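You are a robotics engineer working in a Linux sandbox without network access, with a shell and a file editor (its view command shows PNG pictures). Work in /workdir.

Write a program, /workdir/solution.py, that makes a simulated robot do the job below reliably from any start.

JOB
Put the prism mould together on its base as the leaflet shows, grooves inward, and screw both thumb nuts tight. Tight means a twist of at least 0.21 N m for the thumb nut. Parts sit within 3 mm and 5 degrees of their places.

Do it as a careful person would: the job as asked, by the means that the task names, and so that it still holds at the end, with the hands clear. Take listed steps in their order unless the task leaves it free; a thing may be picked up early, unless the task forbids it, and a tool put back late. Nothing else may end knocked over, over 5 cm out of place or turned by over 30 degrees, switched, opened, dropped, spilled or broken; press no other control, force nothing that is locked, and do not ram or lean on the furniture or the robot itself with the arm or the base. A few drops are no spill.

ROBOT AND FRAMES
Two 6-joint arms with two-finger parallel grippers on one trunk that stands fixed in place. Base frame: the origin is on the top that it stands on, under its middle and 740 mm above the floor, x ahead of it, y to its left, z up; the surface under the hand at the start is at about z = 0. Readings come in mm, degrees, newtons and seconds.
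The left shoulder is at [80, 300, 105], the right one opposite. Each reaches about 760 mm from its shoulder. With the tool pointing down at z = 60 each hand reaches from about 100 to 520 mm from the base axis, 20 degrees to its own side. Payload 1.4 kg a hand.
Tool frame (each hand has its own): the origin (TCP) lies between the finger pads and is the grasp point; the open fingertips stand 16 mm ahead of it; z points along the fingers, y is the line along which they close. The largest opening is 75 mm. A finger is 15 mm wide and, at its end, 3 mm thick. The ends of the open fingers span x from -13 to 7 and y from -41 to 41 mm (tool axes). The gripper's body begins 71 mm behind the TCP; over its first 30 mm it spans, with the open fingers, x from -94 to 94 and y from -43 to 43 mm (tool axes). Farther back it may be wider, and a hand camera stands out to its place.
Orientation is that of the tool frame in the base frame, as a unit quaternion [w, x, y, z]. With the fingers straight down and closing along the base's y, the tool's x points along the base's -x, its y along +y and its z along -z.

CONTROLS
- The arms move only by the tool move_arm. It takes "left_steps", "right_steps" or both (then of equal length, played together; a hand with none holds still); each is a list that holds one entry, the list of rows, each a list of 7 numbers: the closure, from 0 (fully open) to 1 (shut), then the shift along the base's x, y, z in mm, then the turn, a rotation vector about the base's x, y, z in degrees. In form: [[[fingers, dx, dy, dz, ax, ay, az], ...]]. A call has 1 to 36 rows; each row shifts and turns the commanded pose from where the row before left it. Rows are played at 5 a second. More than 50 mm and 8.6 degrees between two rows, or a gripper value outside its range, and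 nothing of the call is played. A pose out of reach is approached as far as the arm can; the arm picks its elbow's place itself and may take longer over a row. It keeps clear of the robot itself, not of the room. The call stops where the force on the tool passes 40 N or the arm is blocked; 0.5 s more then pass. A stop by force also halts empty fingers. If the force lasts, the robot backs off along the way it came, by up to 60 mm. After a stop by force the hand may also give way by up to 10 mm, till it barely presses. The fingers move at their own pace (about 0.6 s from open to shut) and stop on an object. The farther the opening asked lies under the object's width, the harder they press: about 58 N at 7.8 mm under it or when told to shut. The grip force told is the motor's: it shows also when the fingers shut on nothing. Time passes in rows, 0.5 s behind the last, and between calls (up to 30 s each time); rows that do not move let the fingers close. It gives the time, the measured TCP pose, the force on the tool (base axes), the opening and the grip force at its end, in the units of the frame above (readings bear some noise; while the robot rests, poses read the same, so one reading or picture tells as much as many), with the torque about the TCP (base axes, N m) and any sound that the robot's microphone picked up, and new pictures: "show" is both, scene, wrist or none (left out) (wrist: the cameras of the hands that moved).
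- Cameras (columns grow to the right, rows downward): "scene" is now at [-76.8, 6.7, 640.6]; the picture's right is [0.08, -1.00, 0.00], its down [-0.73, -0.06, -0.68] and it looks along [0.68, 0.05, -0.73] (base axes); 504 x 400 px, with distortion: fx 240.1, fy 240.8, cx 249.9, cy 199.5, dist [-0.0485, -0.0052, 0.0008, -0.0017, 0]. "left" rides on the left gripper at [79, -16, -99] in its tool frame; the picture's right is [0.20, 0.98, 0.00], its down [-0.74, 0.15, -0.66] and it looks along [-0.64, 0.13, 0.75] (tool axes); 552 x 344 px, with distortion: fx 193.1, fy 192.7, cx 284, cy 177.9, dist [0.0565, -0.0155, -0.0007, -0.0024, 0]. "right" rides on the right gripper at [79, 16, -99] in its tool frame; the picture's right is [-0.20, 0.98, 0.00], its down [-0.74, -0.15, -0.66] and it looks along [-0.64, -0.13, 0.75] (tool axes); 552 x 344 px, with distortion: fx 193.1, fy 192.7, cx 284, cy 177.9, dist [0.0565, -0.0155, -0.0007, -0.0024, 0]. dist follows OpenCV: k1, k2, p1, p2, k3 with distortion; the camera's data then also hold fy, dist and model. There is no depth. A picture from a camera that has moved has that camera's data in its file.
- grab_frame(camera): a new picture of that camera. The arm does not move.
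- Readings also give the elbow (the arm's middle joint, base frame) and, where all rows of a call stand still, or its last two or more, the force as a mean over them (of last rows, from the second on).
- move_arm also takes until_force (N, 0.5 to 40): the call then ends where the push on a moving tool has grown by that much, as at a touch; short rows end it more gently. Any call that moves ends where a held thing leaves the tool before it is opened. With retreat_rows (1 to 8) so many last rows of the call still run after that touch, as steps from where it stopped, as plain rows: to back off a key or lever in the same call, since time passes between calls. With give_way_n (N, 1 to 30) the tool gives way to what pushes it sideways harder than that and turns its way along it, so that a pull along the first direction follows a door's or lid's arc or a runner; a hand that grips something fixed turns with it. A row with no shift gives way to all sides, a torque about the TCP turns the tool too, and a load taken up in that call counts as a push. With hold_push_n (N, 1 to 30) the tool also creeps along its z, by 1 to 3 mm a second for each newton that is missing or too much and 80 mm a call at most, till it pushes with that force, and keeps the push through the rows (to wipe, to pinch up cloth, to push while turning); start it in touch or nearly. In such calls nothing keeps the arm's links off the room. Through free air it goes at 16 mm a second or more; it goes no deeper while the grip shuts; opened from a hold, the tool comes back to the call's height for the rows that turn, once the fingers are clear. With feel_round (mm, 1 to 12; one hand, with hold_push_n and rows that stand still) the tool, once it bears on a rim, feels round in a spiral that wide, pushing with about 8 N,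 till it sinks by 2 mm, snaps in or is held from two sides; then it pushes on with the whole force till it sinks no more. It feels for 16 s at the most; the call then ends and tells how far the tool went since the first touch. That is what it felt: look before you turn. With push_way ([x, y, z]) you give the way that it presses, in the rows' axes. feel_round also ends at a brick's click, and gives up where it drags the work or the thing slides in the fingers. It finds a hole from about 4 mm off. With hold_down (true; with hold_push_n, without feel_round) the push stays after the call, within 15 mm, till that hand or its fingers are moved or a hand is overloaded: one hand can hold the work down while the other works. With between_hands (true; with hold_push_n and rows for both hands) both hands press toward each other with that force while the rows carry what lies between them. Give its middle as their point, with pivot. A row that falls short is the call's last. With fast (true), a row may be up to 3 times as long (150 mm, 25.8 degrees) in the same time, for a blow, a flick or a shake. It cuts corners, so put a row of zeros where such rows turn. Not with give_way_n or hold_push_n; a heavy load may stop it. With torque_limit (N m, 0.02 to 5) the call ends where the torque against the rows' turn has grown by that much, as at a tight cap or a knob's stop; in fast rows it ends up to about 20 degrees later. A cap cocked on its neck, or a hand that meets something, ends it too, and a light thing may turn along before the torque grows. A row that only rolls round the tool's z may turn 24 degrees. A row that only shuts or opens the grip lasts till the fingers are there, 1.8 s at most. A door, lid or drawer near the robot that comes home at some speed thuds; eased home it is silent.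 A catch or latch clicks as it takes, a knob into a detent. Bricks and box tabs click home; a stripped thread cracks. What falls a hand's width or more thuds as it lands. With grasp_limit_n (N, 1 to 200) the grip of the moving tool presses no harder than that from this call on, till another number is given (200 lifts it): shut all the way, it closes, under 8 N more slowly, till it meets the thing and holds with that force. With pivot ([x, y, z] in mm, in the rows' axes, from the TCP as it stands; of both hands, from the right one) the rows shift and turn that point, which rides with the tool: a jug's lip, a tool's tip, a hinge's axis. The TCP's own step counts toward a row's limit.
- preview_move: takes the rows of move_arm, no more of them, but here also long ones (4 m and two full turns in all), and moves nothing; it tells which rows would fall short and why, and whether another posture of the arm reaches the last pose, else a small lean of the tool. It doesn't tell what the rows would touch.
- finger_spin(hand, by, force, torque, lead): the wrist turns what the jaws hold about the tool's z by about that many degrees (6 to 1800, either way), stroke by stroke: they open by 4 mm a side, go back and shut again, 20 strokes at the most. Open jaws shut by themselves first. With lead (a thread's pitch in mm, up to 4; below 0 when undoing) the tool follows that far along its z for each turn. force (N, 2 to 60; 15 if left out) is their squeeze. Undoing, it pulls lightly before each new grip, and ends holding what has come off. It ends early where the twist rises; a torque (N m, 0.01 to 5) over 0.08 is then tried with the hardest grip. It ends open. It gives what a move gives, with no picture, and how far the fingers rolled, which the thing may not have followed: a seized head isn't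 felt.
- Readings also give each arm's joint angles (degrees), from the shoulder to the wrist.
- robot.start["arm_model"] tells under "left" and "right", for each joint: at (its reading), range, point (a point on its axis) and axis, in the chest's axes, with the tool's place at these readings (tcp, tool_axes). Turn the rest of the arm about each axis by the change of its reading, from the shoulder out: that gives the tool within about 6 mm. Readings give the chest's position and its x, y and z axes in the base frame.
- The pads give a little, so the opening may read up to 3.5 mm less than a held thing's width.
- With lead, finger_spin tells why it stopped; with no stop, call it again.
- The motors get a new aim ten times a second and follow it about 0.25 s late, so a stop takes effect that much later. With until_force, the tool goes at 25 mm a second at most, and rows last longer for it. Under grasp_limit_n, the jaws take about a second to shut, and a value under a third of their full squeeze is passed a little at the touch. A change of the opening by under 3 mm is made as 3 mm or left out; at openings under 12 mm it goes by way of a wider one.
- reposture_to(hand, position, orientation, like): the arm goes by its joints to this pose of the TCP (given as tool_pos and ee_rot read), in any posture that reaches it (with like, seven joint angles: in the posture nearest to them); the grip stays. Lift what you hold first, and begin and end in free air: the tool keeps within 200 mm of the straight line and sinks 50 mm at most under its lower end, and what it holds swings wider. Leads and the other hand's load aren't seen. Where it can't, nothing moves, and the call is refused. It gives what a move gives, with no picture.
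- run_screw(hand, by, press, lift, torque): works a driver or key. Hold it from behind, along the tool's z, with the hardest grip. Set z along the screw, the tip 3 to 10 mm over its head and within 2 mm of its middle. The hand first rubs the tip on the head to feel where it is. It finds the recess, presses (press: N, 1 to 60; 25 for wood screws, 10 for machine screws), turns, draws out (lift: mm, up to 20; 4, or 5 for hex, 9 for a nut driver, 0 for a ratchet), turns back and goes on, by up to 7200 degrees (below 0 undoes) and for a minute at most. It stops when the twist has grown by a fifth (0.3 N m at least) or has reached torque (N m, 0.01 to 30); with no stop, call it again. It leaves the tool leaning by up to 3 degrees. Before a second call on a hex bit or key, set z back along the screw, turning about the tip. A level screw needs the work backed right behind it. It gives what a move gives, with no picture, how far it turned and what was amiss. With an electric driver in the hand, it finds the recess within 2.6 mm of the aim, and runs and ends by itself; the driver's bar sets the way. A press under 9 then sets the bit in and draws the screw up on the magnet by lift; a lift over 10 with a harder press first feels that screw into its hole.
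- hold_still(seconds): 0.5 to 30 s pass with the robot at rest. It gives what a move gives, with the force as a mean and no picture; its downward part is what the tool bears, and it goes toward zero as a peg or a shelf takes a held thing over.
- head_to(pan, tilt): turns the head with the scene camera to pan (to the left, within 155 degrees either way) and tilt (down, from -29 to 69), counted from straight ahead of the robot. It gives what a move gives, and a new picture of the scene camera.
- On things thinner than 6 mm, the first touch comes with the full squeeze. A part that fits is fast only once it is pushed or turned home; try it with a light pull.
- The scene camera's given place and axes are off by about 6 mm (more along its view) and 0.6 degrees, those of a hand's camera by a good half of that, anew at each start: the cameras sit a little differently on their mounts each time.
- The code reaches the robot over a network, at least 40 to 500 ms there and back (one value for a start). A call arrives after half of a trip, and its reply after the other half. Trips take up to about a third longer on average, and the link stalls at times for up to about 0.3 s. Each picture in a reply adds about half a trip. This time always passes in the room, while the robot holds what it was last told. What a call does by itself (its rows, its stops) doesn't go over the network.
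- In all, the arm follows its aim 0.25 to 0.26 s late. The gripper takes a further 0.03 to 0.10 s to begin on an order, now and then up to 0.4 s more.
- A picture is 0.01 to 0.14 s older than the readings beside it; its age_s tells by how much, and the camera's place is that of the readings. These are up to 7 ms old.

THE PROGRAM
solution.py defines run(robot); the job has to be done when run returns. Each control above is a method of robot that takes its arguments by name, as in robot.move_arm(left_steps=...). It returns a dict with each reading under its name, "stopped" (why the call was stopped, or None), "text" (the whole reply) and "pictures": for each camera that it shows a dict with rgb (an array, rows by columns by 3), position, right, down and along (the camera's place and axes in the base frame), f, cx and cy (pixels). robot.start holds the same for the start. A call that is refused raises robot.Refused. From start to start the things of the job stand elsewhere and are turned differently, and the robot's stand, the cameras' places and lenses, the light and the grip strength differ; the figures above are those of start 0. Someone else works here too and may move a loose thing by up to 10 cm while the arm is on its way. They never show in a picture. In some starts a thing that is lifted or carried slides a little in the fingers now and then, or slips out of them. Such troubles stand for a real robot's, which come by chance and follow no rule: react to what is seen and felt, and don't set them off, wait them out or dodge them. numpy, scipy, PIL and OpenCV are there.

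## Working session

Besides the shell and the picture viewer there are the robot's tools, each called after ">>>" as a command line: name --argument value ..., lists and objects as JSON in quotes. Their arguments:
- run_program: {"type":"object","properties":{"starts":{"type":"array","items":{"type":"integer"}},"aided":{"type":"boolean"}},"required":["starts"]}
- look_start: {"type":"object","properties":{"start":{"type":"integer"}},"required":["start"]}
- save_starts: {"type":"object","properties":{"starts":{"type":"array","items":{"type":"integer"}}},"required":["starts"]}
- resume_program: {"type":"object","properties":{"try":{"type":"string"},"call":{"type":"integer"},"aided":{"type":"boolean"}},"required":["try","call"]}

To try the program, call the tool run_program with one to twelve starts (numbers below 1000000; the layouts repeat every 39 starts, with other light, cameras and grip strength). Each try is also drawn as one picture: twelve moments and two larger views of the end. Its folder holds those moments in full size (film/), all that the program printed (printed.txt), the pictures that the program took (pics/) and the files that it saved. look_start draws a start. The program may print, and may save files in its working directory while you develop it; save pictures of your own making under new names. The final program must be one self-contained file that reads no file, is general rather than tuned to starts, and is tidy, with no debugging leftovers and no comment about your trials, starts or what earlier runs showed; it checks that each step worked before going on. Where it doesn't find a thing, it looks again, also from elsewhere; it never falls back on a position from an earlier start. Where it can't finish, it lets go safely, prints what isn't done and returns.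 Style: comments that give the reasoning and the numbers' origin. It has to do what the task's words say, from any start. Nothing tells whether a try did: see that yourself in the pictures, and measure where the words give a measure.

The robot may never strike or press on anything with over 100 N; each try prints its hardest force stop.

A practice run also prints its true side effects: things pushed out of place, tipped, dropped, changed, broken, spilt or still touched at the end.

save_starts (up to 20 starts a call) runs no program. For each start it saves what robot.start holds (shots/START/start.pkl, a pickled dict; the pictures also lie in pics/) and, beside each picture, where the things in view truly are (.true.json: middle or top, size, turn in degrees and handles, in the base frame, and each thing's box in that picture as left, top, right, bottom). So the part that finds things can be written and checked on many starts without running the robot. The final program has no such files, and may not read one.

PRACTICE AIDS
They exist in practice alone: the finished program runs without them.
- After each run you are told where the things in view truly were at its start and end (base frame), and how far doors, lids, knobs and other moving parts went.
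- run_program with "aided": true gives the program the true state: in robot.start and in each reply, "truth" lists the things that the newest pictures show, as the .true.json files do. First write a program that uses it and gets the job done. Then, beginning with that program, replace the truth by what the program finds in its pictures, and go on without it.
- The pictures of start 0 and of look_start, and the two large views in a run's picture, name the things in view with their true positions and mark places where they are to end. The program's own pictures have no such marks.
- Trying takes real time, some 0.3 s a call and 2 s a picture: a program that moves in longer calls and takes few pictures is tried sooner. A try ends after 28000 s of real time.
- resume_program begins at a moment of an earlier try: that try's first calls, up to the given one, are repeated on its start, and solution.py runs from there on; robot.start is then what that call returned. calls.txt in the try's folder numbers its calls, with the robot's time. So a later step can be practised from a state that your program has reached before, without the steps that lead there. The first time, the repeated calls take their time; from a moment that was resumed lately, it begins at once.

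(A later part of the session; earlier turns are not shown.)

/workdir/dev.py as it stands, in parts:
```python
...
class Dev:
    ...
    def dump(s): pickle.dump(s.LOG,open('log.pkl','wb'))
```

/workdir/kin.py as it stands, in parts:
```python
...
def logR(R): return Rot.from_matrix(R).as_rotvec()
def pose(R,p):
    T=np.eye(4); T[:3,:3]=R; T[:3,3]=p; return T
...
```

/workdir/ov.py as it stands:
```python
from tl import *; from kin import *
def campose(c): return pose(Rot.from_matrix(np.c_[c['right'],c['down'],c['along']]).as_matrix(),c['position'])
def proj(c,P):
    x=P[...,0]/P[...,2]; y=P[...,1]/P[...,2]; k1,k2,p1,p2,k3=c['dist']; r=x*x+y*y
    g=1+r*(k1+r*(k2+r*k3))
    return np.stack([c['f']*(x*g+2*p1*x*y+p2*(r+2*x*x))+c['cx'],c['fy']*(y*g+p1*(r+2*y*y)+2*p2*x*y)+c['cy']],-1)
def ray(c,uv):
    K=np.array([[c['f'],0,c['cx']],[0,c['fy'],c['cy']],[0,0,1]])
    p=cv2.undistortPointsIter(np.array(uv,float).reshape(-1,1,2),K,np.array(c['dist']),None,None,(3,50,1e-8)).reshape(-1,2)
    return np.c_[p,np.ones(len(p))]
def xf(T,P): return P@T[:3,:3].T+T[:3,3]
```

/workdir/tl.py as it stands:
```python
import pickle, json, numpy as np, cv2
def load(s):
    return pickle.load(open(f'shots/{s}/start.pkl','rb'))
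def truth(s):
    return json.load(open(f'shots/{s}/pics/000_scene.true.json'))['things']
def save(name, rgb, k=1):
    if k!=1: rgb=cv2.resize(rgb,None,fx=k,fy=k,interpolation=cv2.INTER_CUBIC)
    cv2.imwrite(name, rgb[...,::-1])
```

View /workdir/v/a.png

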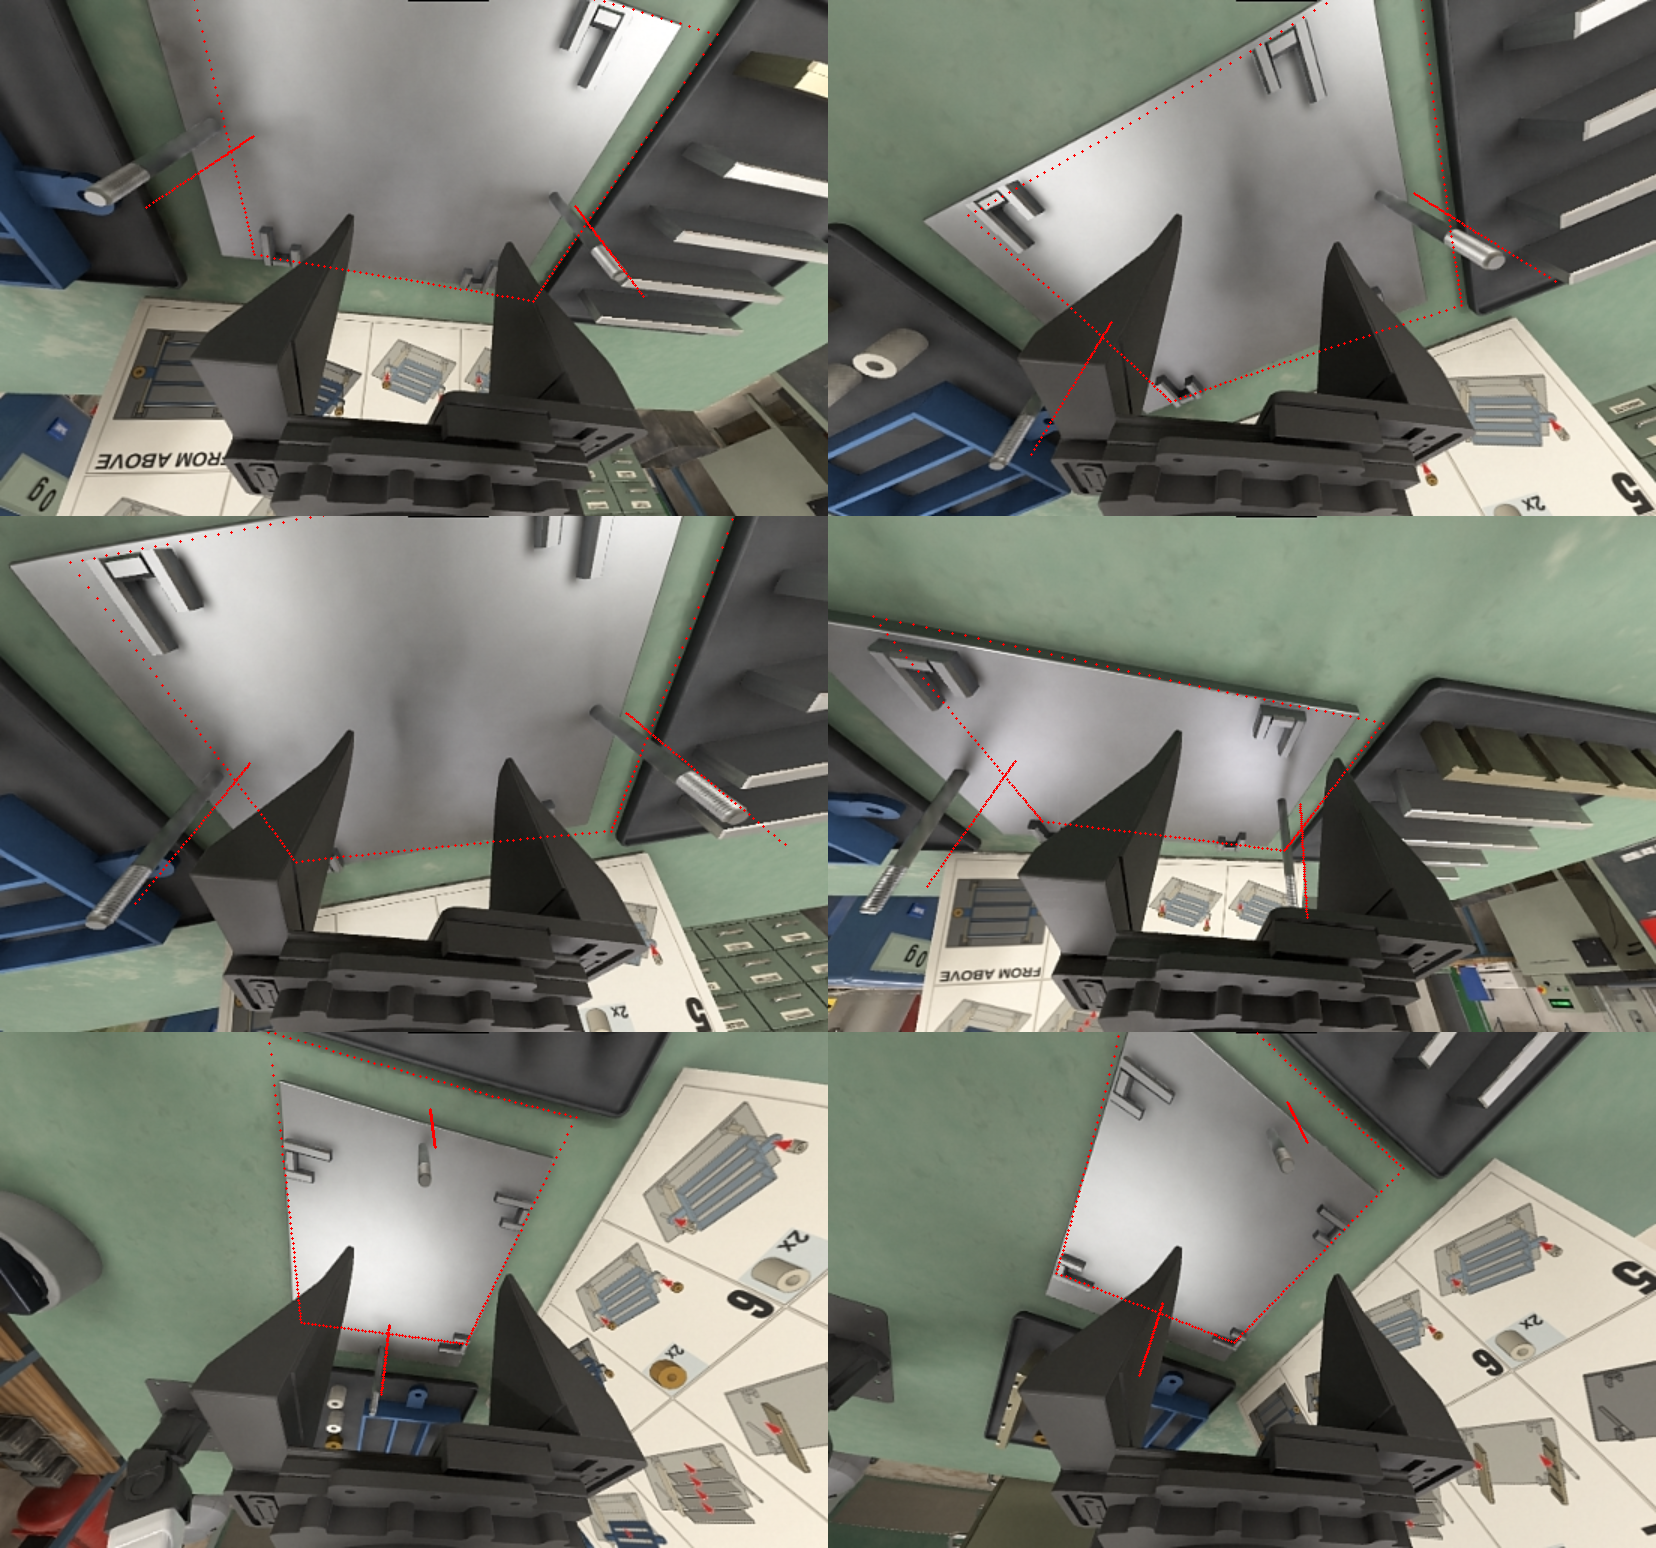

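View /workdir/v/b.png

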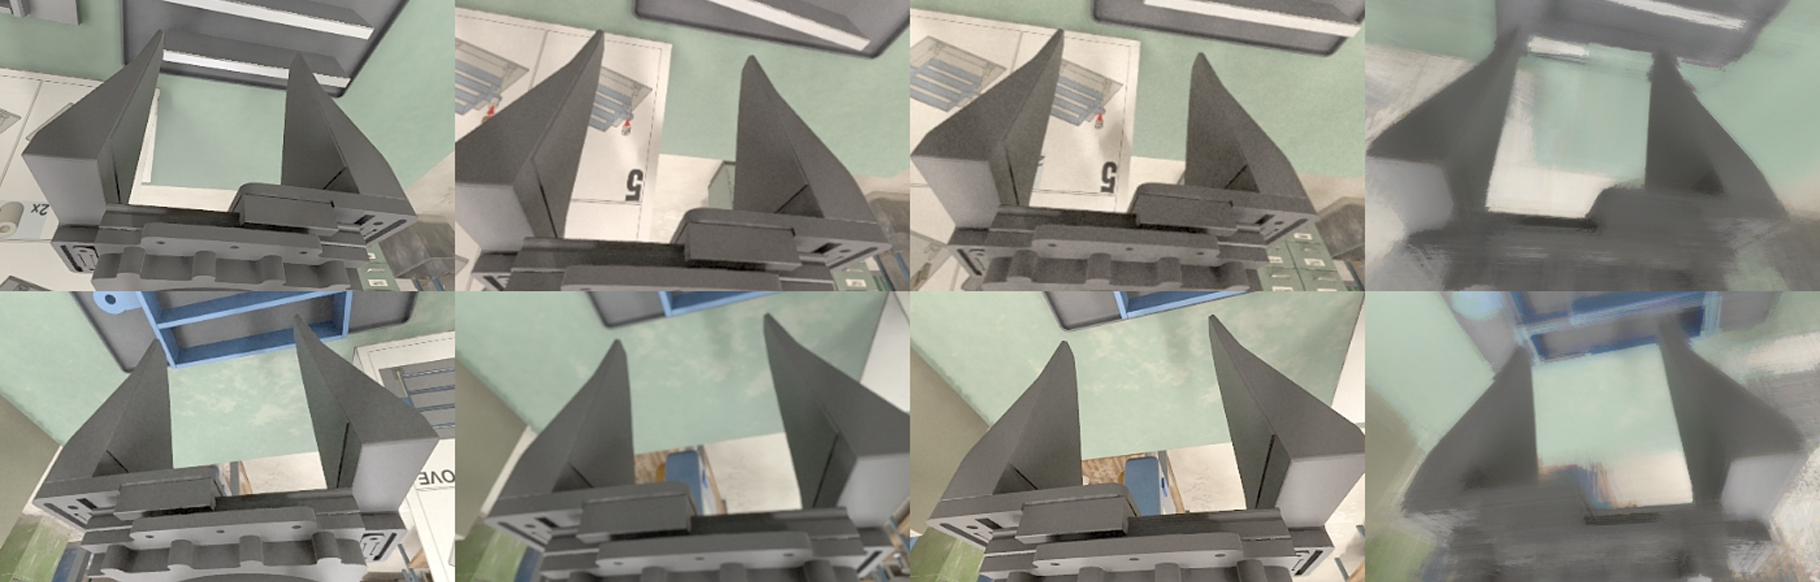

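```bash
cd /workdir; cat > ef.py <<'EOF'
"""dev: edge fitter for measuring the parts"""
from ov import *
np.set_printoptions(precision=2,suppress=True,linewidth=200)
inv=np.linalg.inv
def exp6(d): return pose(rot(np.radians(d[3:])),d[:3])
def log6(T): return np.r_[T[:3,3],np.degrees(logR(T[:3,:3]))]
class M:
    def __init__(s): s.seg=[]; s.box=[]; s.cyl=[]
    def line(s,a,b,kind=0,inward=(0,0,0),face=(0,0,0),name=''): s.seg.append((np.array(a,float),np.array(b,float),kind,np.array(inward,float),np.array(face,float),name))
    def loop(s,pts,kind=0,face=(0,0,1),name='',skip=()):
        pts=np.array(pts,float)
        for i in range(len(pts)):
            if i in skip: continue
            a,b=pts[i],pts[(i+1)%len(pts)]; s.line(a,b,kind,np.cross(face,b-a)/np.linalg.norm(b-a),face,name)
    def rect(s,x0,x1,y0,y1,z,**k):
        x0,x1=sorted((x0,x1)); y0,y1=sorted((y0,y1)); s.loop([(x0,y0,z),(x1,y0,z),(x1,y1,z),(x0,y1,z)],**k)
    def circle(s,x,y,z,r,n=20,hole=False,**k):
        a=np.arange(n)*2*np.pi/n*(-1 if hole else 1); r=r/np.cos(np.pi/n); s.loop(np.c_[x+r*np.cos(a),y+r*np.sin(a),np.full(n,z)],**k)
    def solid(s,x0,x1,y0,y1,z0,z1): s.box.append(np.sort(np.array([[x0,y0,z0],[x1,y1,z1]],float),0))
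    def segs(s,eye):
        out=list(s.seg)
        for x,y,z0,z1,r,name in s.cyl:
            d=eye[:2]-[x,y]; D=np.linalg.norm(d); d=d/D; t=np.array([-d[1],d[0]]); c=min(r/D,.99)
            for g in (1,-1):
                p=np.array([x,y])+r*(c*d+g*np.sqrt(1-c*c)*t); out.append((np.r_[p,z0],np.r_[p,z1],0,np.zeros(3),np.zeros(3),name))
        return out
def hidden(P,eye,boxes,eps=.4):
    if not len(boxes): return np.zeros(len(P),bool)
    B=np.array(boxes); d=(P-eye)[:,None,:]; d=np.where(np.abs(d)<1e-9,1e-9,d)
    t0=(B[None,:,0]+eps-eye)/d; t1=(B[None,:,1]-eps-eye)/d
    a=np.minimum(t0,t1).max(2); b=np.maximum(t0,t1).min(2)
    return ((a<b)&(a<1)&(b>0)).any(1)
def sample(c,m,T,mask=None,step=3.):
    eye=inv(T)[:3,3]; S=m.segs(eye); I=[];U=[]
    for i,(a,b,k,iw,f,nm) in enumerate(S):
        if f.any() and f@(eye-a)<=0.1*np.linalg.norm(eye-a): continue
        u=np.linspace(0,1,33); P=xf(T,a+u[:,None]*(b-a)); ok=(P[:,2]>15)&(np.hypot(P[:,0],P[:,1])<1.9*P[:,2])
        if ok.sum()<2: continue
        u=u[ok]; p=proj(c,P[ok]); l=np.r_[0,np.cumsum(np.linalg.norm(np.diff(p,axis=0),axis=1))]
        n=max(1,int((l[-1]-2)/step)); t=np.interp(l[-1]/2+(np.arange(n)-(n-1)/2)*step,l,u)
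        I+=[i]*n; U+=list(t)
    I=np.array(I,int);U=np.array(U)
    if not len(I): return None
    A=np.array([s[0] for s in S])[I]; B=np.array([s[1] for s in S])[I]; IW=np.array([s[3] for s in S])[I]; Kd=np.array([s[2] for s in S])[I]
    P=A+U[:,None]*(B-A); p=proj(c,xf(T,P)); t=proj(c,xf(T,P+1e-3*(B-A)))-p; t/=np.linalg.norm(t,axis=1)[:,None]; n=np.c_[-t[:,1],t[:,0]]
    n*=np.where(((proj(c,xf(T,P+.1*IW))-p)*n).sum(1)<0,-1,1)[:,None]
    H,W=c['rgb'].shape[:2]; ok=(p[:,0]>3)&(p[:,0]<W-4)&(p[:,1]>4)&(p[:,1]<H-4)
    if mask is not None: ok[ok]=~mask[p[ok,1].round().astype(int),p[ok,0].round().astype(int)]
    ok&=~hidden(P,eye,m.box)
    return dict(i=I[ok],u=U[ok],P=P[ok],p=p[ok],n=n[ok],kind=Kd[ok],name=np.array([s[5] for s in S])[I[ok]])
def feat(c):
    if 'F' not in c:
        x=cv2.GaussianBlur(c['rgb'].astype(np.float32),(0,0),.5); r,g,b=x[...,0],x[...,1],x[...,2]
        c['F']=np.dstack([(r+g+b)/3,2*(g-(r+b)/2),(b-r)])
    return c['F']
def measure(c,s,R,K=4):
    o=np.arange(-R-1.5,R+1.6,.5); n=s['n']; t=np.c_[-n[:,1],n[:,0]]; pr=0
    for k in (-1,0,1):
        q=(s['p'][:,None]+o[None,:,None]*n[:,None]+k*t[:,None]).astype(np.float32)
        pr=pr+cv2.remap(feat(c),q[...,0],q[...,1],cv2.INTER_CUBIC,borderMode=cv2.BORDER_REPLICATE)/3
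    d=(pr[:,4:]-pr[:,:-4]+pr[:,3:-1]-pr[:,1:-3])/3; o=o[2:-2]; k=s['kind'][:,None]
    g=np.select([k==0,k==1,k==2,k==3],[np.linalg.norm(d,axis=2),d[...,0],-d[...,1],d[...,2]])
    a,b,e=g[:,:-2],g[:,1:-1],g[:,2:]; pk=np.where((b>a)&(b>=e)&(b>2),b,0)
    off=o[1:-1]+.25*(a-e)/np.minimum(a-2*b+e,-1e-6)
    j=np.argsort(-pk,1)[:,:K]; r=np.arange(len(pk))[:,None]
    return np.clip(off[r,j],-R-1,R+1),pk[r,j]
def assign(res,st,sig):
    w=(st**2/(st**2+25))*(st/(st.max(1,keepdims=True)+1e-6))**.7*np.exp(-.5*(res/sig)**2)
    j=w.argmax(1); r=np.arange(len(w)); return j,w[r,j]/(w[r,j]+.1)
def jac(c,T,s):
    P=xf(T,s['P']); p=proj(c,P); G=np.stack([((proj(c,P+e*.01)-p)*s['n']).sum(1)/.01 for e in np.eye(3)],1)
    return p,np.c_[G,np.cross(P,G)*np.pi/180]
def edgew(s,w):
    ne=np.bincount(s['i'],w)[s['i']]; return w/(.3**2+ne*.12**2)
def fit(c,m,T,mask,Rs=(8,5,3,2,2),prior=(20,5),T0=None):
    T0=T.copy() if T0 is None else T0; L=np.diag([prior[0]**-2]*3+[prior[1]**-2]*3)
    for R in Rs:
        s=sample(c,m,T,mask); off,st=measure(c,s,R)
        for sig in (R/2,R/3,R/4):
            p,Jm=jac(c,T,s); res=off-((p-s['p'])*s['n']).sum(1)[:,None]; j,w=assign(res,st,sig); r=res[np.arange(len(j)),j]; W=edgew(s,w)/max(1,sig)**2
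            d=np.linalg.solve(Jm.T@(Jm*W[:,None])+L,Jm.T@(W*r)-L@log6(T@inv(T0))); T=exp6(d)@T
    s['w']=w; s['r']=r; s['q']=s['p']+s['n']*off[np.arange(len(j)),j][:,None]; s['cov']=inv(Jm.T@(Jm*W[:,None])+L)
    return T,s
def search(c,m,T,mask,rng=8,top=8):
    s=sample(c,m,T,mask,8); F=cv2.GaussianBlur(feat(c),(0,0),1); gx=cv2.Sobel(F,-1,1,0)/8; gy=cv2.Sobel(F,-1,0,1)/8
    ang=np.round(np.arctan2(s['n'][:,1],s['n'][:,0])/(np.pi/8)).astype(int)%16; maps={}
    g=np.arange(-rng,rng+.1,1.); W=np.stack(np.meshgrid(g,g,g[::2]),-1).reshape(-1,3); Rm=Rot.from_rotvec(W,degrees=True).as_matrix()
    p=proj(c,np.einsum('kij,nj->kni',Rm,xf(T,s['P']))).round().astype(int); sc=np.zeros(len(W)); H,Wd=F.shape[:2]
    for k,a in set(zip(s['kind'],ang)):
        d=gx*np.cos(a*np.pi/8)+gy*np.sin(a*np.pi/8); e=-gx*np.sin(a*np.pi/8)+gy*np.cos(a*np.pi/8)
        f=lambda d:[np.linalg.norm(d,axis=2),d[...,0],-d[...,1],d[...,2]][k]
        v=np.maximum(f(d)-1.5*np.abs(f(e)),0); v=v*v/(v*v+9)
        if mask is not None: v[mask]=0
        v=cv2.GaussianBlur(cv2.dilate(v.astype(np.float32),np.ones((5,5))),(0,0),2.5); q=p[:,(s['kind']==k)&(ang==a)]
        sc+=v[q[...,1].clip(0,H-1),q[...,0].clip(0,Wd-1)].sum(1)
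    best=None; done=[]
    for i in np.argsort(-sc):
        if any(np.abs(W[i]-d).max()<2.5 for d in done): continue
        done.append(W[i]); T1,s1=fit(c,m,pose(Rm[i],[0,0,0])@T,mask,(10,7,4,2),T0=T)
        if best is None or s1['w'].sum()>best[1]['w'].sum(): best=T1,s1
        if len(done)>=top: break
    return best
def draw(c,ss,k=3):
    im=cv2.resize(c['rgb'],None,fx=k,fy=k,interpolation=cv2.INTER_CUBIC)
    for s in ss:
        if s is None: continue
        for p,w in zip(s['p'],s.get('w',np.zeros(len(s['p'])))): cv2.circle(im,tuple(np.int32(((p+.5)*k-.5)*16)),16 if k<5 else 24,(0,255,0) if w>.5 else (255,0,0),-1,cv2.LINE_AA,4)
    return im
def gripmask(ims):
    x=np.array(ims).astype(np.float32).mean(3); m=((x.std(0)<9)&(np.median(x,0)<95)).astype(np.uint8)
    m=cv2.morphologyEx(m,cv2.MORPH_OPEN,np.ones((2,2))); m[300:,150:420]=1
    n,l=cv2.connectedComponents(m); cs,_=cv2.findContours((l==l[330,280]).astype(np.uint8),cv2.RETR_EXTERNAL,1); m=np.zeros_like(m); cv2.drawContours(m,cs,-1,1,-1)
    return cv2.dilate(m,np.ones((9,9)))>0
EOF
cat > t1.py <<'EOF'
from ef import *
L=pickle.load(open('runs/005_start0/log.pkl','rb')); L4=pickle.load(open('runs/004_start0/log.pkl','rb'))
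V=[r for t,h,T,q,r in L[:92] if 'left' in r['pictures']]+[L4[i][4] for i in (7,8,9,10,14)]
mask=np.zeros((344,552),np.uint8)
cv2.fillPoly(mask,[np.array([(233,138),(241,146),(212,270),(290,272),(294,256),(322,258),(324,170),(339,156),(415,235),(436,290),(400,344),(150,344),(122,240)])],1); mask=mask>0
m=M(); m.rect(-107.5,107.5,-135,135,6,kind=2)
for g in (1,-1): m.cyl+=[(0,118*g,8,100,4,'stud')]
B=pose(rot([0,0,np.radians(-1)]),[336,44,0]); out=[]; res=[]
for r in V:
    c=r['pictures']['left']; T0=inv(campose(c))@B
    T,s=search(c,m,T0,mask,10); res.append(T)
    print(s['w'].mean().round(2),np.sqrt(np.average(s['r']**2,weights=s['w'])).round(2),log6(T0@inv(T)))
    out.append(draw(c,[s],1))
    c.pop('F')
pickle.dump((V,res,mask),open('v/basefit.pkl','wb'))
out=out[:15]+out[-5:]
save('v/a.png',np.vstack([np.hstack(out[i*4:i*4+4]) for i in range(5)]))
EOF
time python3 t1.py
```

```text
0.8 0.26 [-3.82  1.88  4.98 -0.8   4.55  2.25]
0.82 0.23 [-2.66  0.49  3.93 -0.41  4.83  2.57]
0.8 0.22 [-5.43  1.51  3.83 -1.09  4.9   2.19]
0.83 0.27 [ 0.51  7.07 -2.08  2.18  4.55  1.39]
0.77 0.29 [ 2.6   3.77 -4.75  4.02  3.89  0.92]
0.8 0.33 [-0.14  2.27  1.72  1.12  4.02  2.82]
0.75 0.29 [-5.73 -3.35  7.84 -2.92  3.72  2.29]
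0.81 0.17 [-7.76 -8.73  9.62 -4.91  2.32  1.1 ]
0.75 0.24 [-6.03 -5.65  5.59 -2.88  3.6   2.19]
0.76 0.29 [-5.56 -1.72  2.09 -0.34  4.73  2.83]
0.81 0.29 [ 1.25 -2.53  8.44 -1.33  4.08  3.06]
0.79 0.26 [ 4.78 -6.6  10.04 -1.47  3.17  3.51]
0.8 0.27 [-4.45 -0.57  7.05 -1.85  4.41  2.22]
0.85 0.24 [-6.12 -6.6   9.34 -4.1   3.11  1.95]
0.81 0.29 [-2.61  0.73  7.83 -1.65  4.81  2.03]
0.8 0.29 [-5.07 -0.01  5.04 -1.31  4.48  2.31]
0.8 0.29 [-4.7   0.12  4.31 -1.09  4.58  2.53]
0.8 0.3 [-4.64  0.08  4.2  -1.05  4.58  2.51]
0.79 0.28 [-4.34  0.15  4.63 -1.03  4.68  2.53]
0.79 0.29 [-3.48  1.08  5.37 -0.96  4.76  2.45]
0.8 0.31 [-3.29  1.44  5.96 -0.94  4.87  2.44]
0.8 0.28 [-2.87  1.2   6.51 -0.92  4.9   2.45]
0.81 0.29 [-3.37  0.93  6.06 -0.95  4.78  2.43]
0.8 0.29 [-3.9   0.03  5.07 -0.98  4.69  2.55]
0.8 0.29 [-4.71 -0.32  4.82 -0.98  4.65  2.6 ]
0.8 0.28 [-4.56 -0.69  4.38 -0.92  4.72  2.62]
0.79 0.29 [-4.3   0.03  5.   -0.94  4.74  2.56]
0.8 0.29 [-3.58  1.07  5.62 -1.    4.8   2.38]
0.8 0.29 [-3.37  1.72  6.06 -1.02  4.83  2.34]
0.8 0.29 [-3.21  1.63  5.93 -1.04  4.82  2.35]
0.8 0.3 [-3.68  0.78  5.68 -1.    4.77  2.43]
0.81 0.28 [-4.11 -0.04  4.85 -0.99  4.69  2.57]
0.81 0.29 [-4.29 -0.31  4.8  -1.05  4.55  2.53]
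0.81 0.28 [-4.63 -0.18  5.27 -1.07  4.56  2.49]
0.81 0.28 [-4.41 -0.09  4.73 -0.99  4.68  2.56]
0.8 0.29 [-3.86 -0.01  4.21 -0.91  4.72  2.64]
0.8 0.29 [-3.95 -0.04  4.44 -0.93  4.72  2.63]
0.81 0.3 [-3.74 -0.11  4.12 -0.89  4.71  2.62]
0.8 0.31 [-4.28 -0.31  4.72 -1.01  4.66  2.55]
0.81 0.29 [-4.56  0.19  5.58 -1.08  4.63  2.46]
0.86 0.24 [ 3.6   3.05 -9.29  4.8   0.97 -0.59]
0.85 0.21 [ 3.52  3.08 -8.74  4.78  1.37 -0.39]
0.85 0.21 [ 1.59  4.86 -6.15  4.27  2.02  0.87]
0.84 0.26 [ 1.75  4.83 -6.94  4.21  2.57  0.76]Traceback (most recent call last):
  File "/workdir/t1.py", line 10, in <module>
    c=r['pictures']['left']; T0=inv(campose(c))@B
      ~~~~~~~~~~~~~^^^^^^^^
KeyError: 'left'

real	0m11.831s
user	0m11.311s
sys	0m0.637s
```

View /workdir/v/a.png

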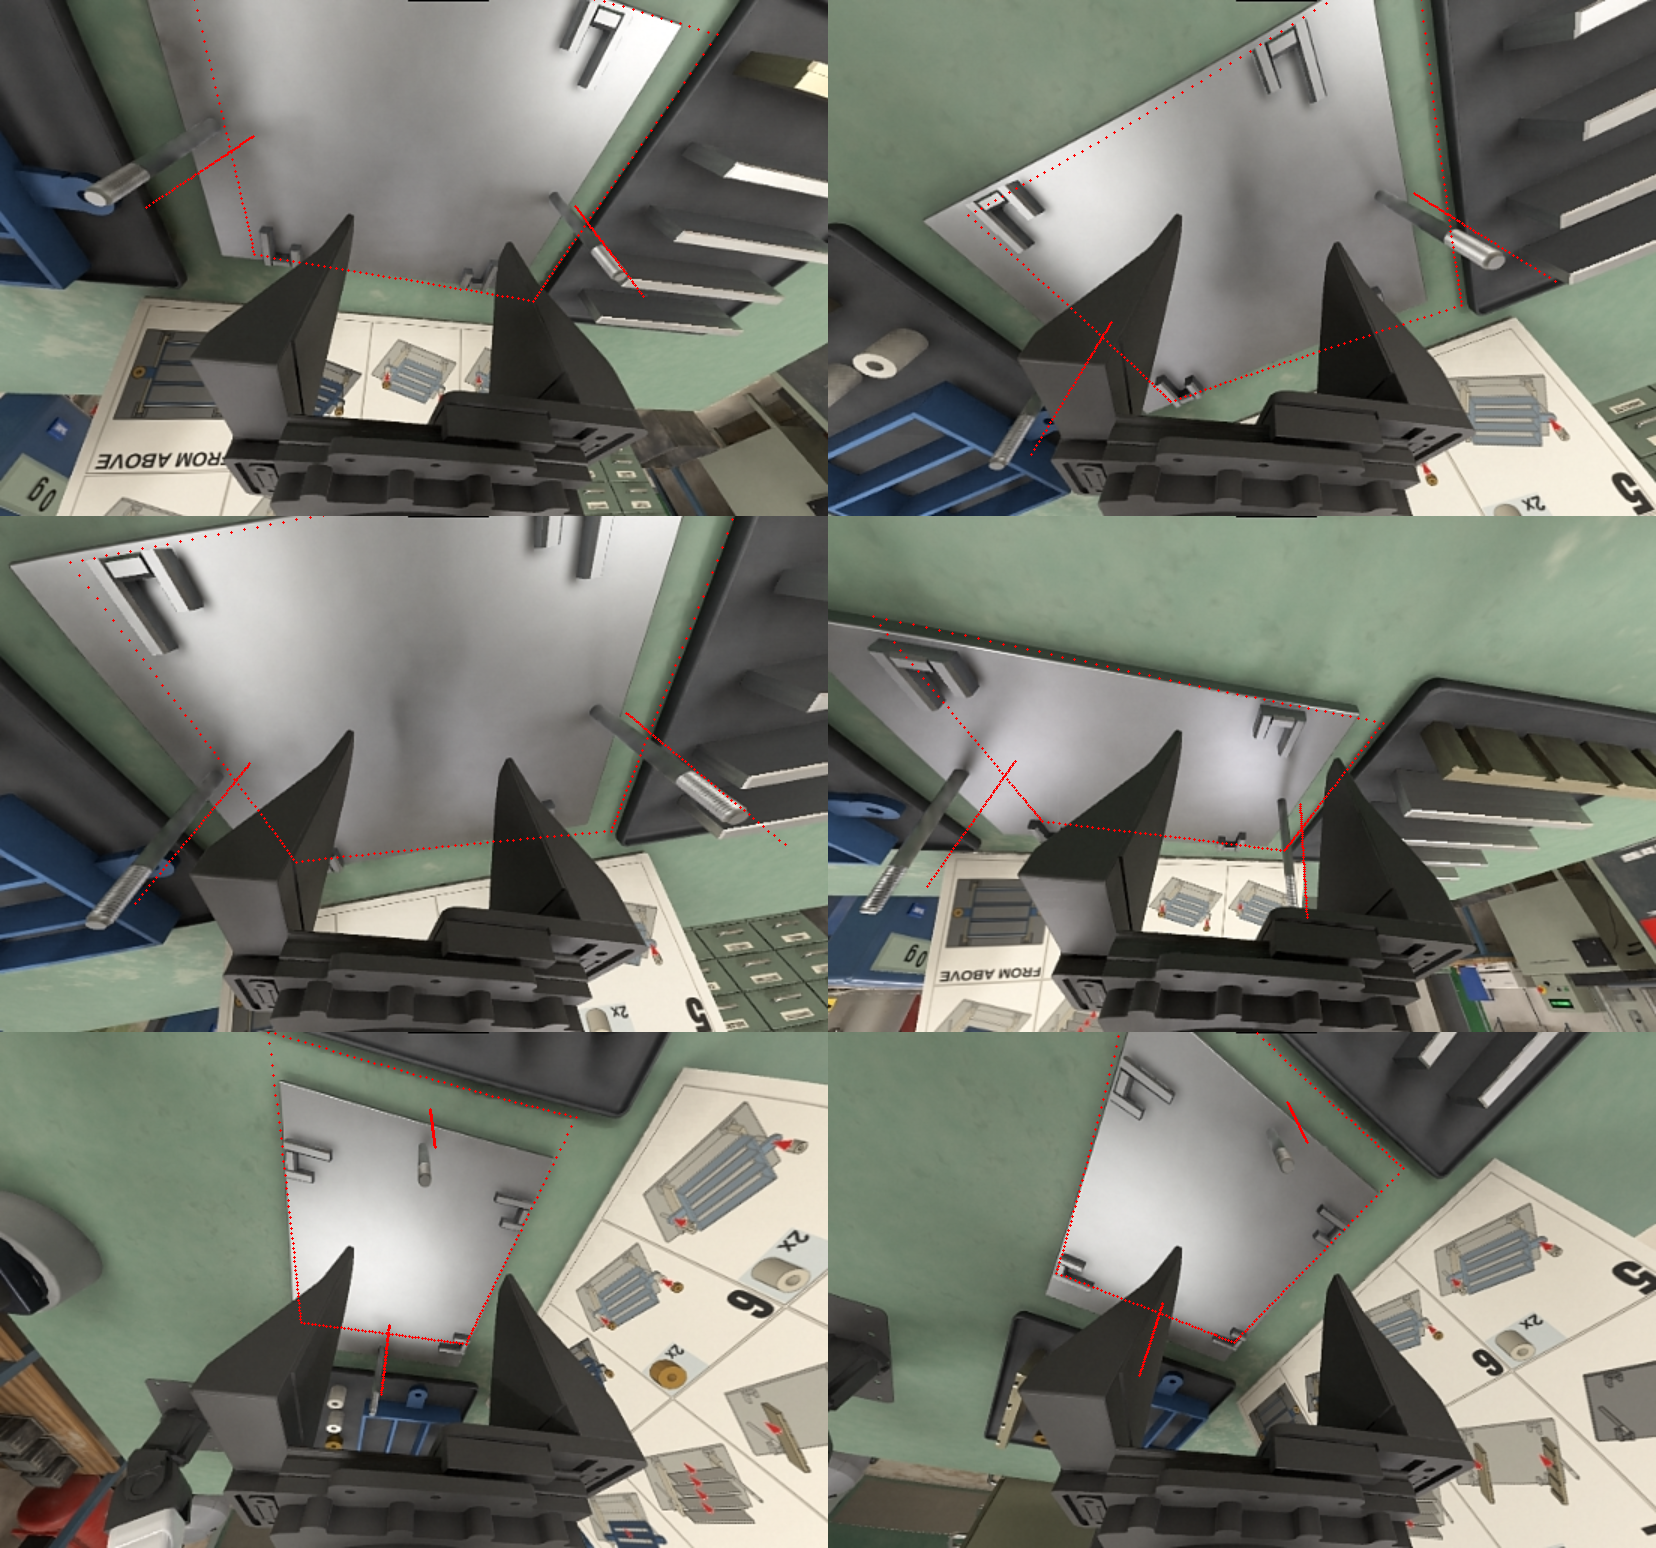

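```bash
cd /workdir; sed -i 's/(7,8,9,10,14)/(7,8,9,10)/' t1.py; python3 t1.py >/dev/null; cat > t2.py <<'EOF'
from ef import *
V,res,mask=pickle.load(open('v/basefit.pkl','rb'))
def rect(c,T,x0,x1,y0,y1,z,k=10):
    X,Y=np.meshgrid(np.arange(x0,x1,1/k),np.arange(y0,y1,1/k)); p=proj(c,xf(T,np.stack([X,Y,X*0+z],-1))).astype(np.float32)
    im=cv2.remap(c['rgb'],p[...,0],p[...,1],cv2.INTER_CUBIC)
    for x in range(-200,200,10):
        if x0<=x<x1: im[::4,int((x-x0)*k)]=(255,0,0); cv2.putText(im,str(x),(int((x-x0)*k),12),0,.4,(255,255,0))
        if y0<=x<y1: im[int((x-y0)*k),::4]=(255,0,0); cv2.putText(im,str(x),(0,int((x-y0)*k)),0,.4,(255,255,0))
    return im
o=[]
for i in (1,3,13,14):
    o.append(np.hstack([rect(V[i]['pictures']['left'],res[i],-112,-60,68,104,z,8) for z in (6,11,16)]))
save('v/a.png',np.vstack(o))
EOF
python3 t2.py
```

```text
(no output)
```

View /workdir/v/a.png

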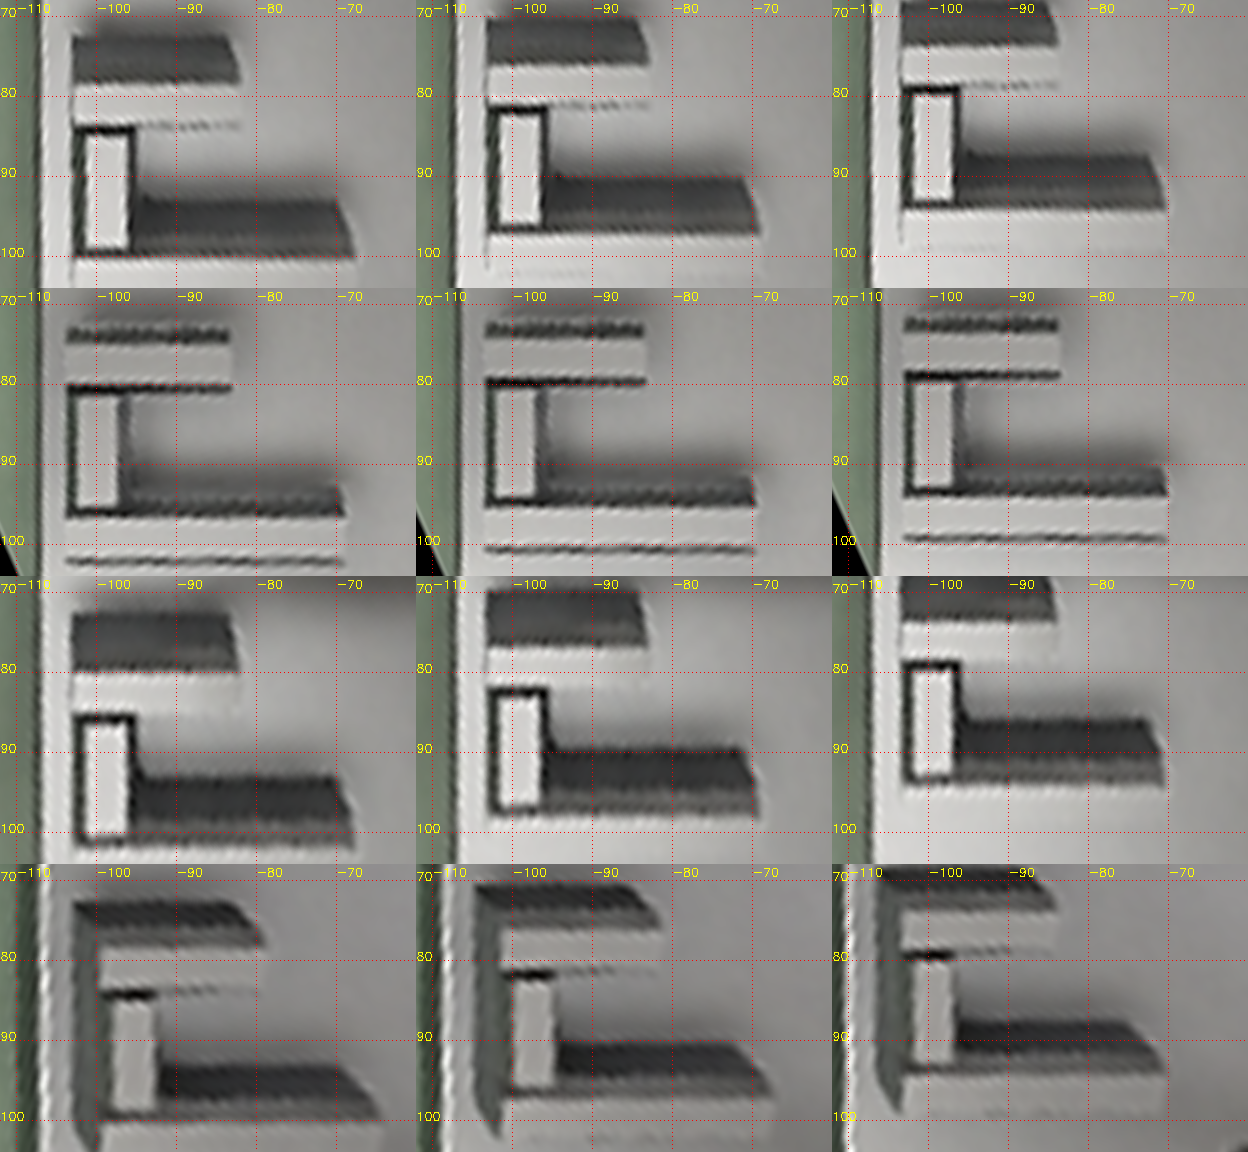

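```bash
cd /workdir; cat >> ef.py <<'EOF'
def bundle(views,build,D,free,iters=4,R=2,prior=(20,5),intr=False,show=True):
    """views: list of [c,T,mask]; dims in D fitted together with the poses"""
    D=dict(D)
    for it in range(iters):
        m=build(D); ms=[build({**D,k:D[k]+.01}) for k in free]; nf=len(free)+(4 if intr else 0); H=np.eye(nf)*1e-2; b=np.zeros(nf); SS=[]
        for v in views:
            c,T,mask=v; T,s=fit(c,m,T,mask,(R,R),prior); v[1]=T; SS.append(s)
            p,Jm=jac(c,T,s); r=((s['q']-p)*s['n']).sum(1); W=edgew(s,s['w']); eye=inv(T)[:3,3]
            def pts(mm):
                S=mm.segs(eye); A=np.array([x[0] for x in S])[s['i']]; B=np.array([x[1] for x in S])[s['i']]; return (proj(c,xf(T,A+s['u'][:,None]*(B-A)))*s['n']).sum(1)
            p0=pts(m); Jd=[(pts(mm)-p0)/.01 for mm in ms]
            if intr:
                for k in ('f','fy','cx','cy'): Jd.append(((proj({**c,k:c[k]+.01},xf(T,s['P']))-p)*s['n']).sum(1)/.01)
            Jd=np.array(Jd).T
            A=Jm.T@(Jm*W[:,None])+np.diag([prior[0]**-2]*3+[prior[1]**-2]*3); Bm=Jm.T@(Jd*W[:,None])
            H+=Jd.T@(Jd*W[:,None])-Bm.T@np.linalg.solve(A,Bm); b+=Jd.T@(W*r)-Bm.T@np.linalg.solve(A,Jm.T@(W*r))
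        d=np.linalg.solve(H,b)
        for k,x in zip(free,d): D[k]+=x
        if intr:
            for v in views:
                for k,x in zip(('f','fy','cx','cy'),d[-4:]): v[0][k]+=x
    sd=np.sqrt(np.diag(inv(H)))
    print({k:'%.2f±%.2f'%(D[k],e) for k,e in zip(free,sd)})
    if intr: print([views[0][0][k] for k in ('f','fy','cx','cy')],sd[-4:])
    nm=np.concatenate([s['name'] for s in SS]); w=np.concatenate([s['w'] for s in SS]); r=np.concatenate([s['r'] for s in SS])
    if show: print(' | '.join('%s n%d w%.2f r%.2f±%.2f'%(k,(nm==k).sum(),w[nm==k].mean(),np.average(r[nm==k],weights=w[nm==k]+1e-9),np.sqrt(np.average(r[nm==k]**2,weights=w[nm==k]+1e-9))) for k in np.unique(nm)))
    return D,SS
EOF
cat > t3.py <<'EOF'
from ef import *
V,res,mask=pickle.load(open('v/basefit.pkl','rb'))
def build(D):
    m=M(); t=6; m.rect(-D['lx'],D['lx'],-D['ly'],D['ly'],t,kind=2,name='plate'); m.solid(-107.5,107.5,-135,135,0,t)
    for x,y,f in (((-1,-1),(1,-1),(0,-1,0)),((1,-1),(1,1),(1,0,0)),((1,1),(-1,1),(0,1,0)),((-1,1),(-1,-1),(-1,0,0))):
        m.line((x[0]*107.5,x[1]*135,D['zb']),(y[0]*107.5,y[1]*135,D['zb']),0,face=np.array(f,float),name='bottom')
    for g in (1,-1):
        m.cyl+=[(D['sx'],D['sy']*g,8,70,D['sr'],'stud'),(D['sx'],D['sy']*g,80,99,D['tr'],'thread')]; m.solid(-3,3,115*g,121*g,6,101)
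        m.circle(D['sx'],D['sy']*g,D['sz'],D['tipr'],8,name='tip')
        for e in (1,-1):
            m.rect(e*D['xe'],e*D['xi'],g*D['i0'],g*D['i1'],D['fz'],kind=1,name='inner'); m.solid(e*103.5,e*84,g*73,g*79,6,15.9)
            m.rect(e*D['xe'],e*D['xo'],g*D['o0'],g*D['o1'],D['fz'],kind=1,name='outer'); m.solid(e*103.5,e*70.5,g*93,g*99.5,6,15.9)
            m.rect(e*D['s0'],e*D['s1'],g*79.5,g*93,D['fz'],kind=1,name='stop',skip=(0,2)); m.solid(e*103,e*96,g*79,g*93,6,15.9)
            m.line((e*95,g*D['ob'],6),(e*71,g*D['ob'],6),0,face=np.array([0,-g,0.]),name='ob')
            m.line((e*95,g*D['ib'],6),(e*84,g*D['ib'],6),0,face=np.array([0,g,0.]),name='ib')
            m.line((e*103,g*D['ic'],6),(e*84,g*D['ic'],6),0,face=np.array([0,-g,0.]),name='ic')
    return m
D=dict(lx=107.5,ly=135,zb=0,sx=0,sy=118,sr=4,tr=4,sz=102,tipr=3,xe=103.5,xi=84,xo=70.3,i0=73.7,i1=78.3,o0=94,o1=98.7,s0=102,s1=97.2,fz=16,ob=92.5,ib=80,ic=72)
idx=list(range(17))+[-4,-3,-2,-1]
views=[[V[i]['pictures']['left'],res[i],mask] for i in idx]
D1,SS=bundle(views,build,D,[k for k in D if k not in('ly',)],5)
m=build(D1)
res=[fit(V[i]['pictures']['left'],m,res[i],mask,(3,2,2))[0] for i in range(len(V))]
pickle.dump((V,res,mask),open('v/basefit2.pkl','wb'))
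save('v/a.png',np.vstack([draw(views[i][0],[SS[i]],3)[:750] for i in (3,10)]))
D2,SS=bundle(views,build,D1,[k for k in D if k not in('ly',)],5,intr=True)
EOF
python3 t3.py
```

```text
{'lx': '107.46±0.03', 'zb': '-1.96±0.10', 'sx': '-0.09±0.05', 'sy': '118.17±0.05', 'sr': '3.95±0.01', 'tr': '3.81±0.02', 'sz': '101.30±0.05', 'tipr': '3.03±0.03', 'xe': '103.36±0.04', 'xi': '83.74±0.05', 'xo': '70.19±0.05', 'i0': '73.67±0.03', 'i1': '78.25±0.03', 'o0': '94.13±0.03', 'o1': '98.69±0.03', 's0': '101.82±0.04', 's1': '97.11±0.04', 'fz': '16.02±0.04', 'ob': '92.90±0.03', 'ib': '79.51±0.13', 'ic': '72.45±0.03'}
bottom n481 w0.89 r-0.01±0.15 | ib n14 w0.67 r0.02±0.42 | ic n256 w0.70 r0.05±0.33 | inner n774 w0.85 r0.00±0.22 | ob n353 w0.79 r0.06±0.27 | outer n1319 w0.80 r0.00±0.21 | plate n3997 w0.86 r-0.03±0.23 | stop n389 w0.78 r0.00±0.21 | stud n1022 w0.82 r-0.02±0.36 | thread n256 w0.85 r0.07±0.35 | tip n146 w0.54 r-0.03±0.54
{'lx': '107.45±0.03', 'zb': '-1.99±0.10', 'sx': '-0.13±0.05', 'sy': '118.24±0.05', 'sr': '3.95±0.01', 'tr': '3.83±0.02', 'sz': '100.54±0.17', 'tipr': '3.08±0.04', 'xe': '103.37±0.04', 'xi': '83.75±0.05', 'xo': '70.20±0.05', 'i0': '73.68±0.03', 'i1': '78.26±0.03', 'o0': '94.15±0.03', 'o1': '98.70±0.03', 's0': '101.82±0.04', 's1': '97.12±0.04', 'fz': '15.94±0.04', 'ob': '92.91±0.03', 'ib': '79.43±0.13', 'ic': '72.46±0.03'}
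[np.float64(192.69941844133805), np.float64(192.9538825439838), np.float64(283.6544696763619), np.float64(176.6389690474634)] [0.23 0.14 0.07 0.31]
bottom n482 w0.89 r-0.03±0.15 | ib n14 w0.69 r0.02±0.47 | ic n257 w0.70 r0.07±0.33 | inner n774 w0.85 r0.00±0.22 | ob n354 w0.79 r0.08±0.28 | outer n1321 w0.80 r0.00±0.20 | plate n3991 w0.86 r-0.03±0.22 | stop n389 w0.78 r0.00±0.20 | stud n1028 w0.82 r-0.01±0.35 | thread n237 w0.84 r0.06±0.34 | tip n100 w0.51 r-0.03±0.54
```

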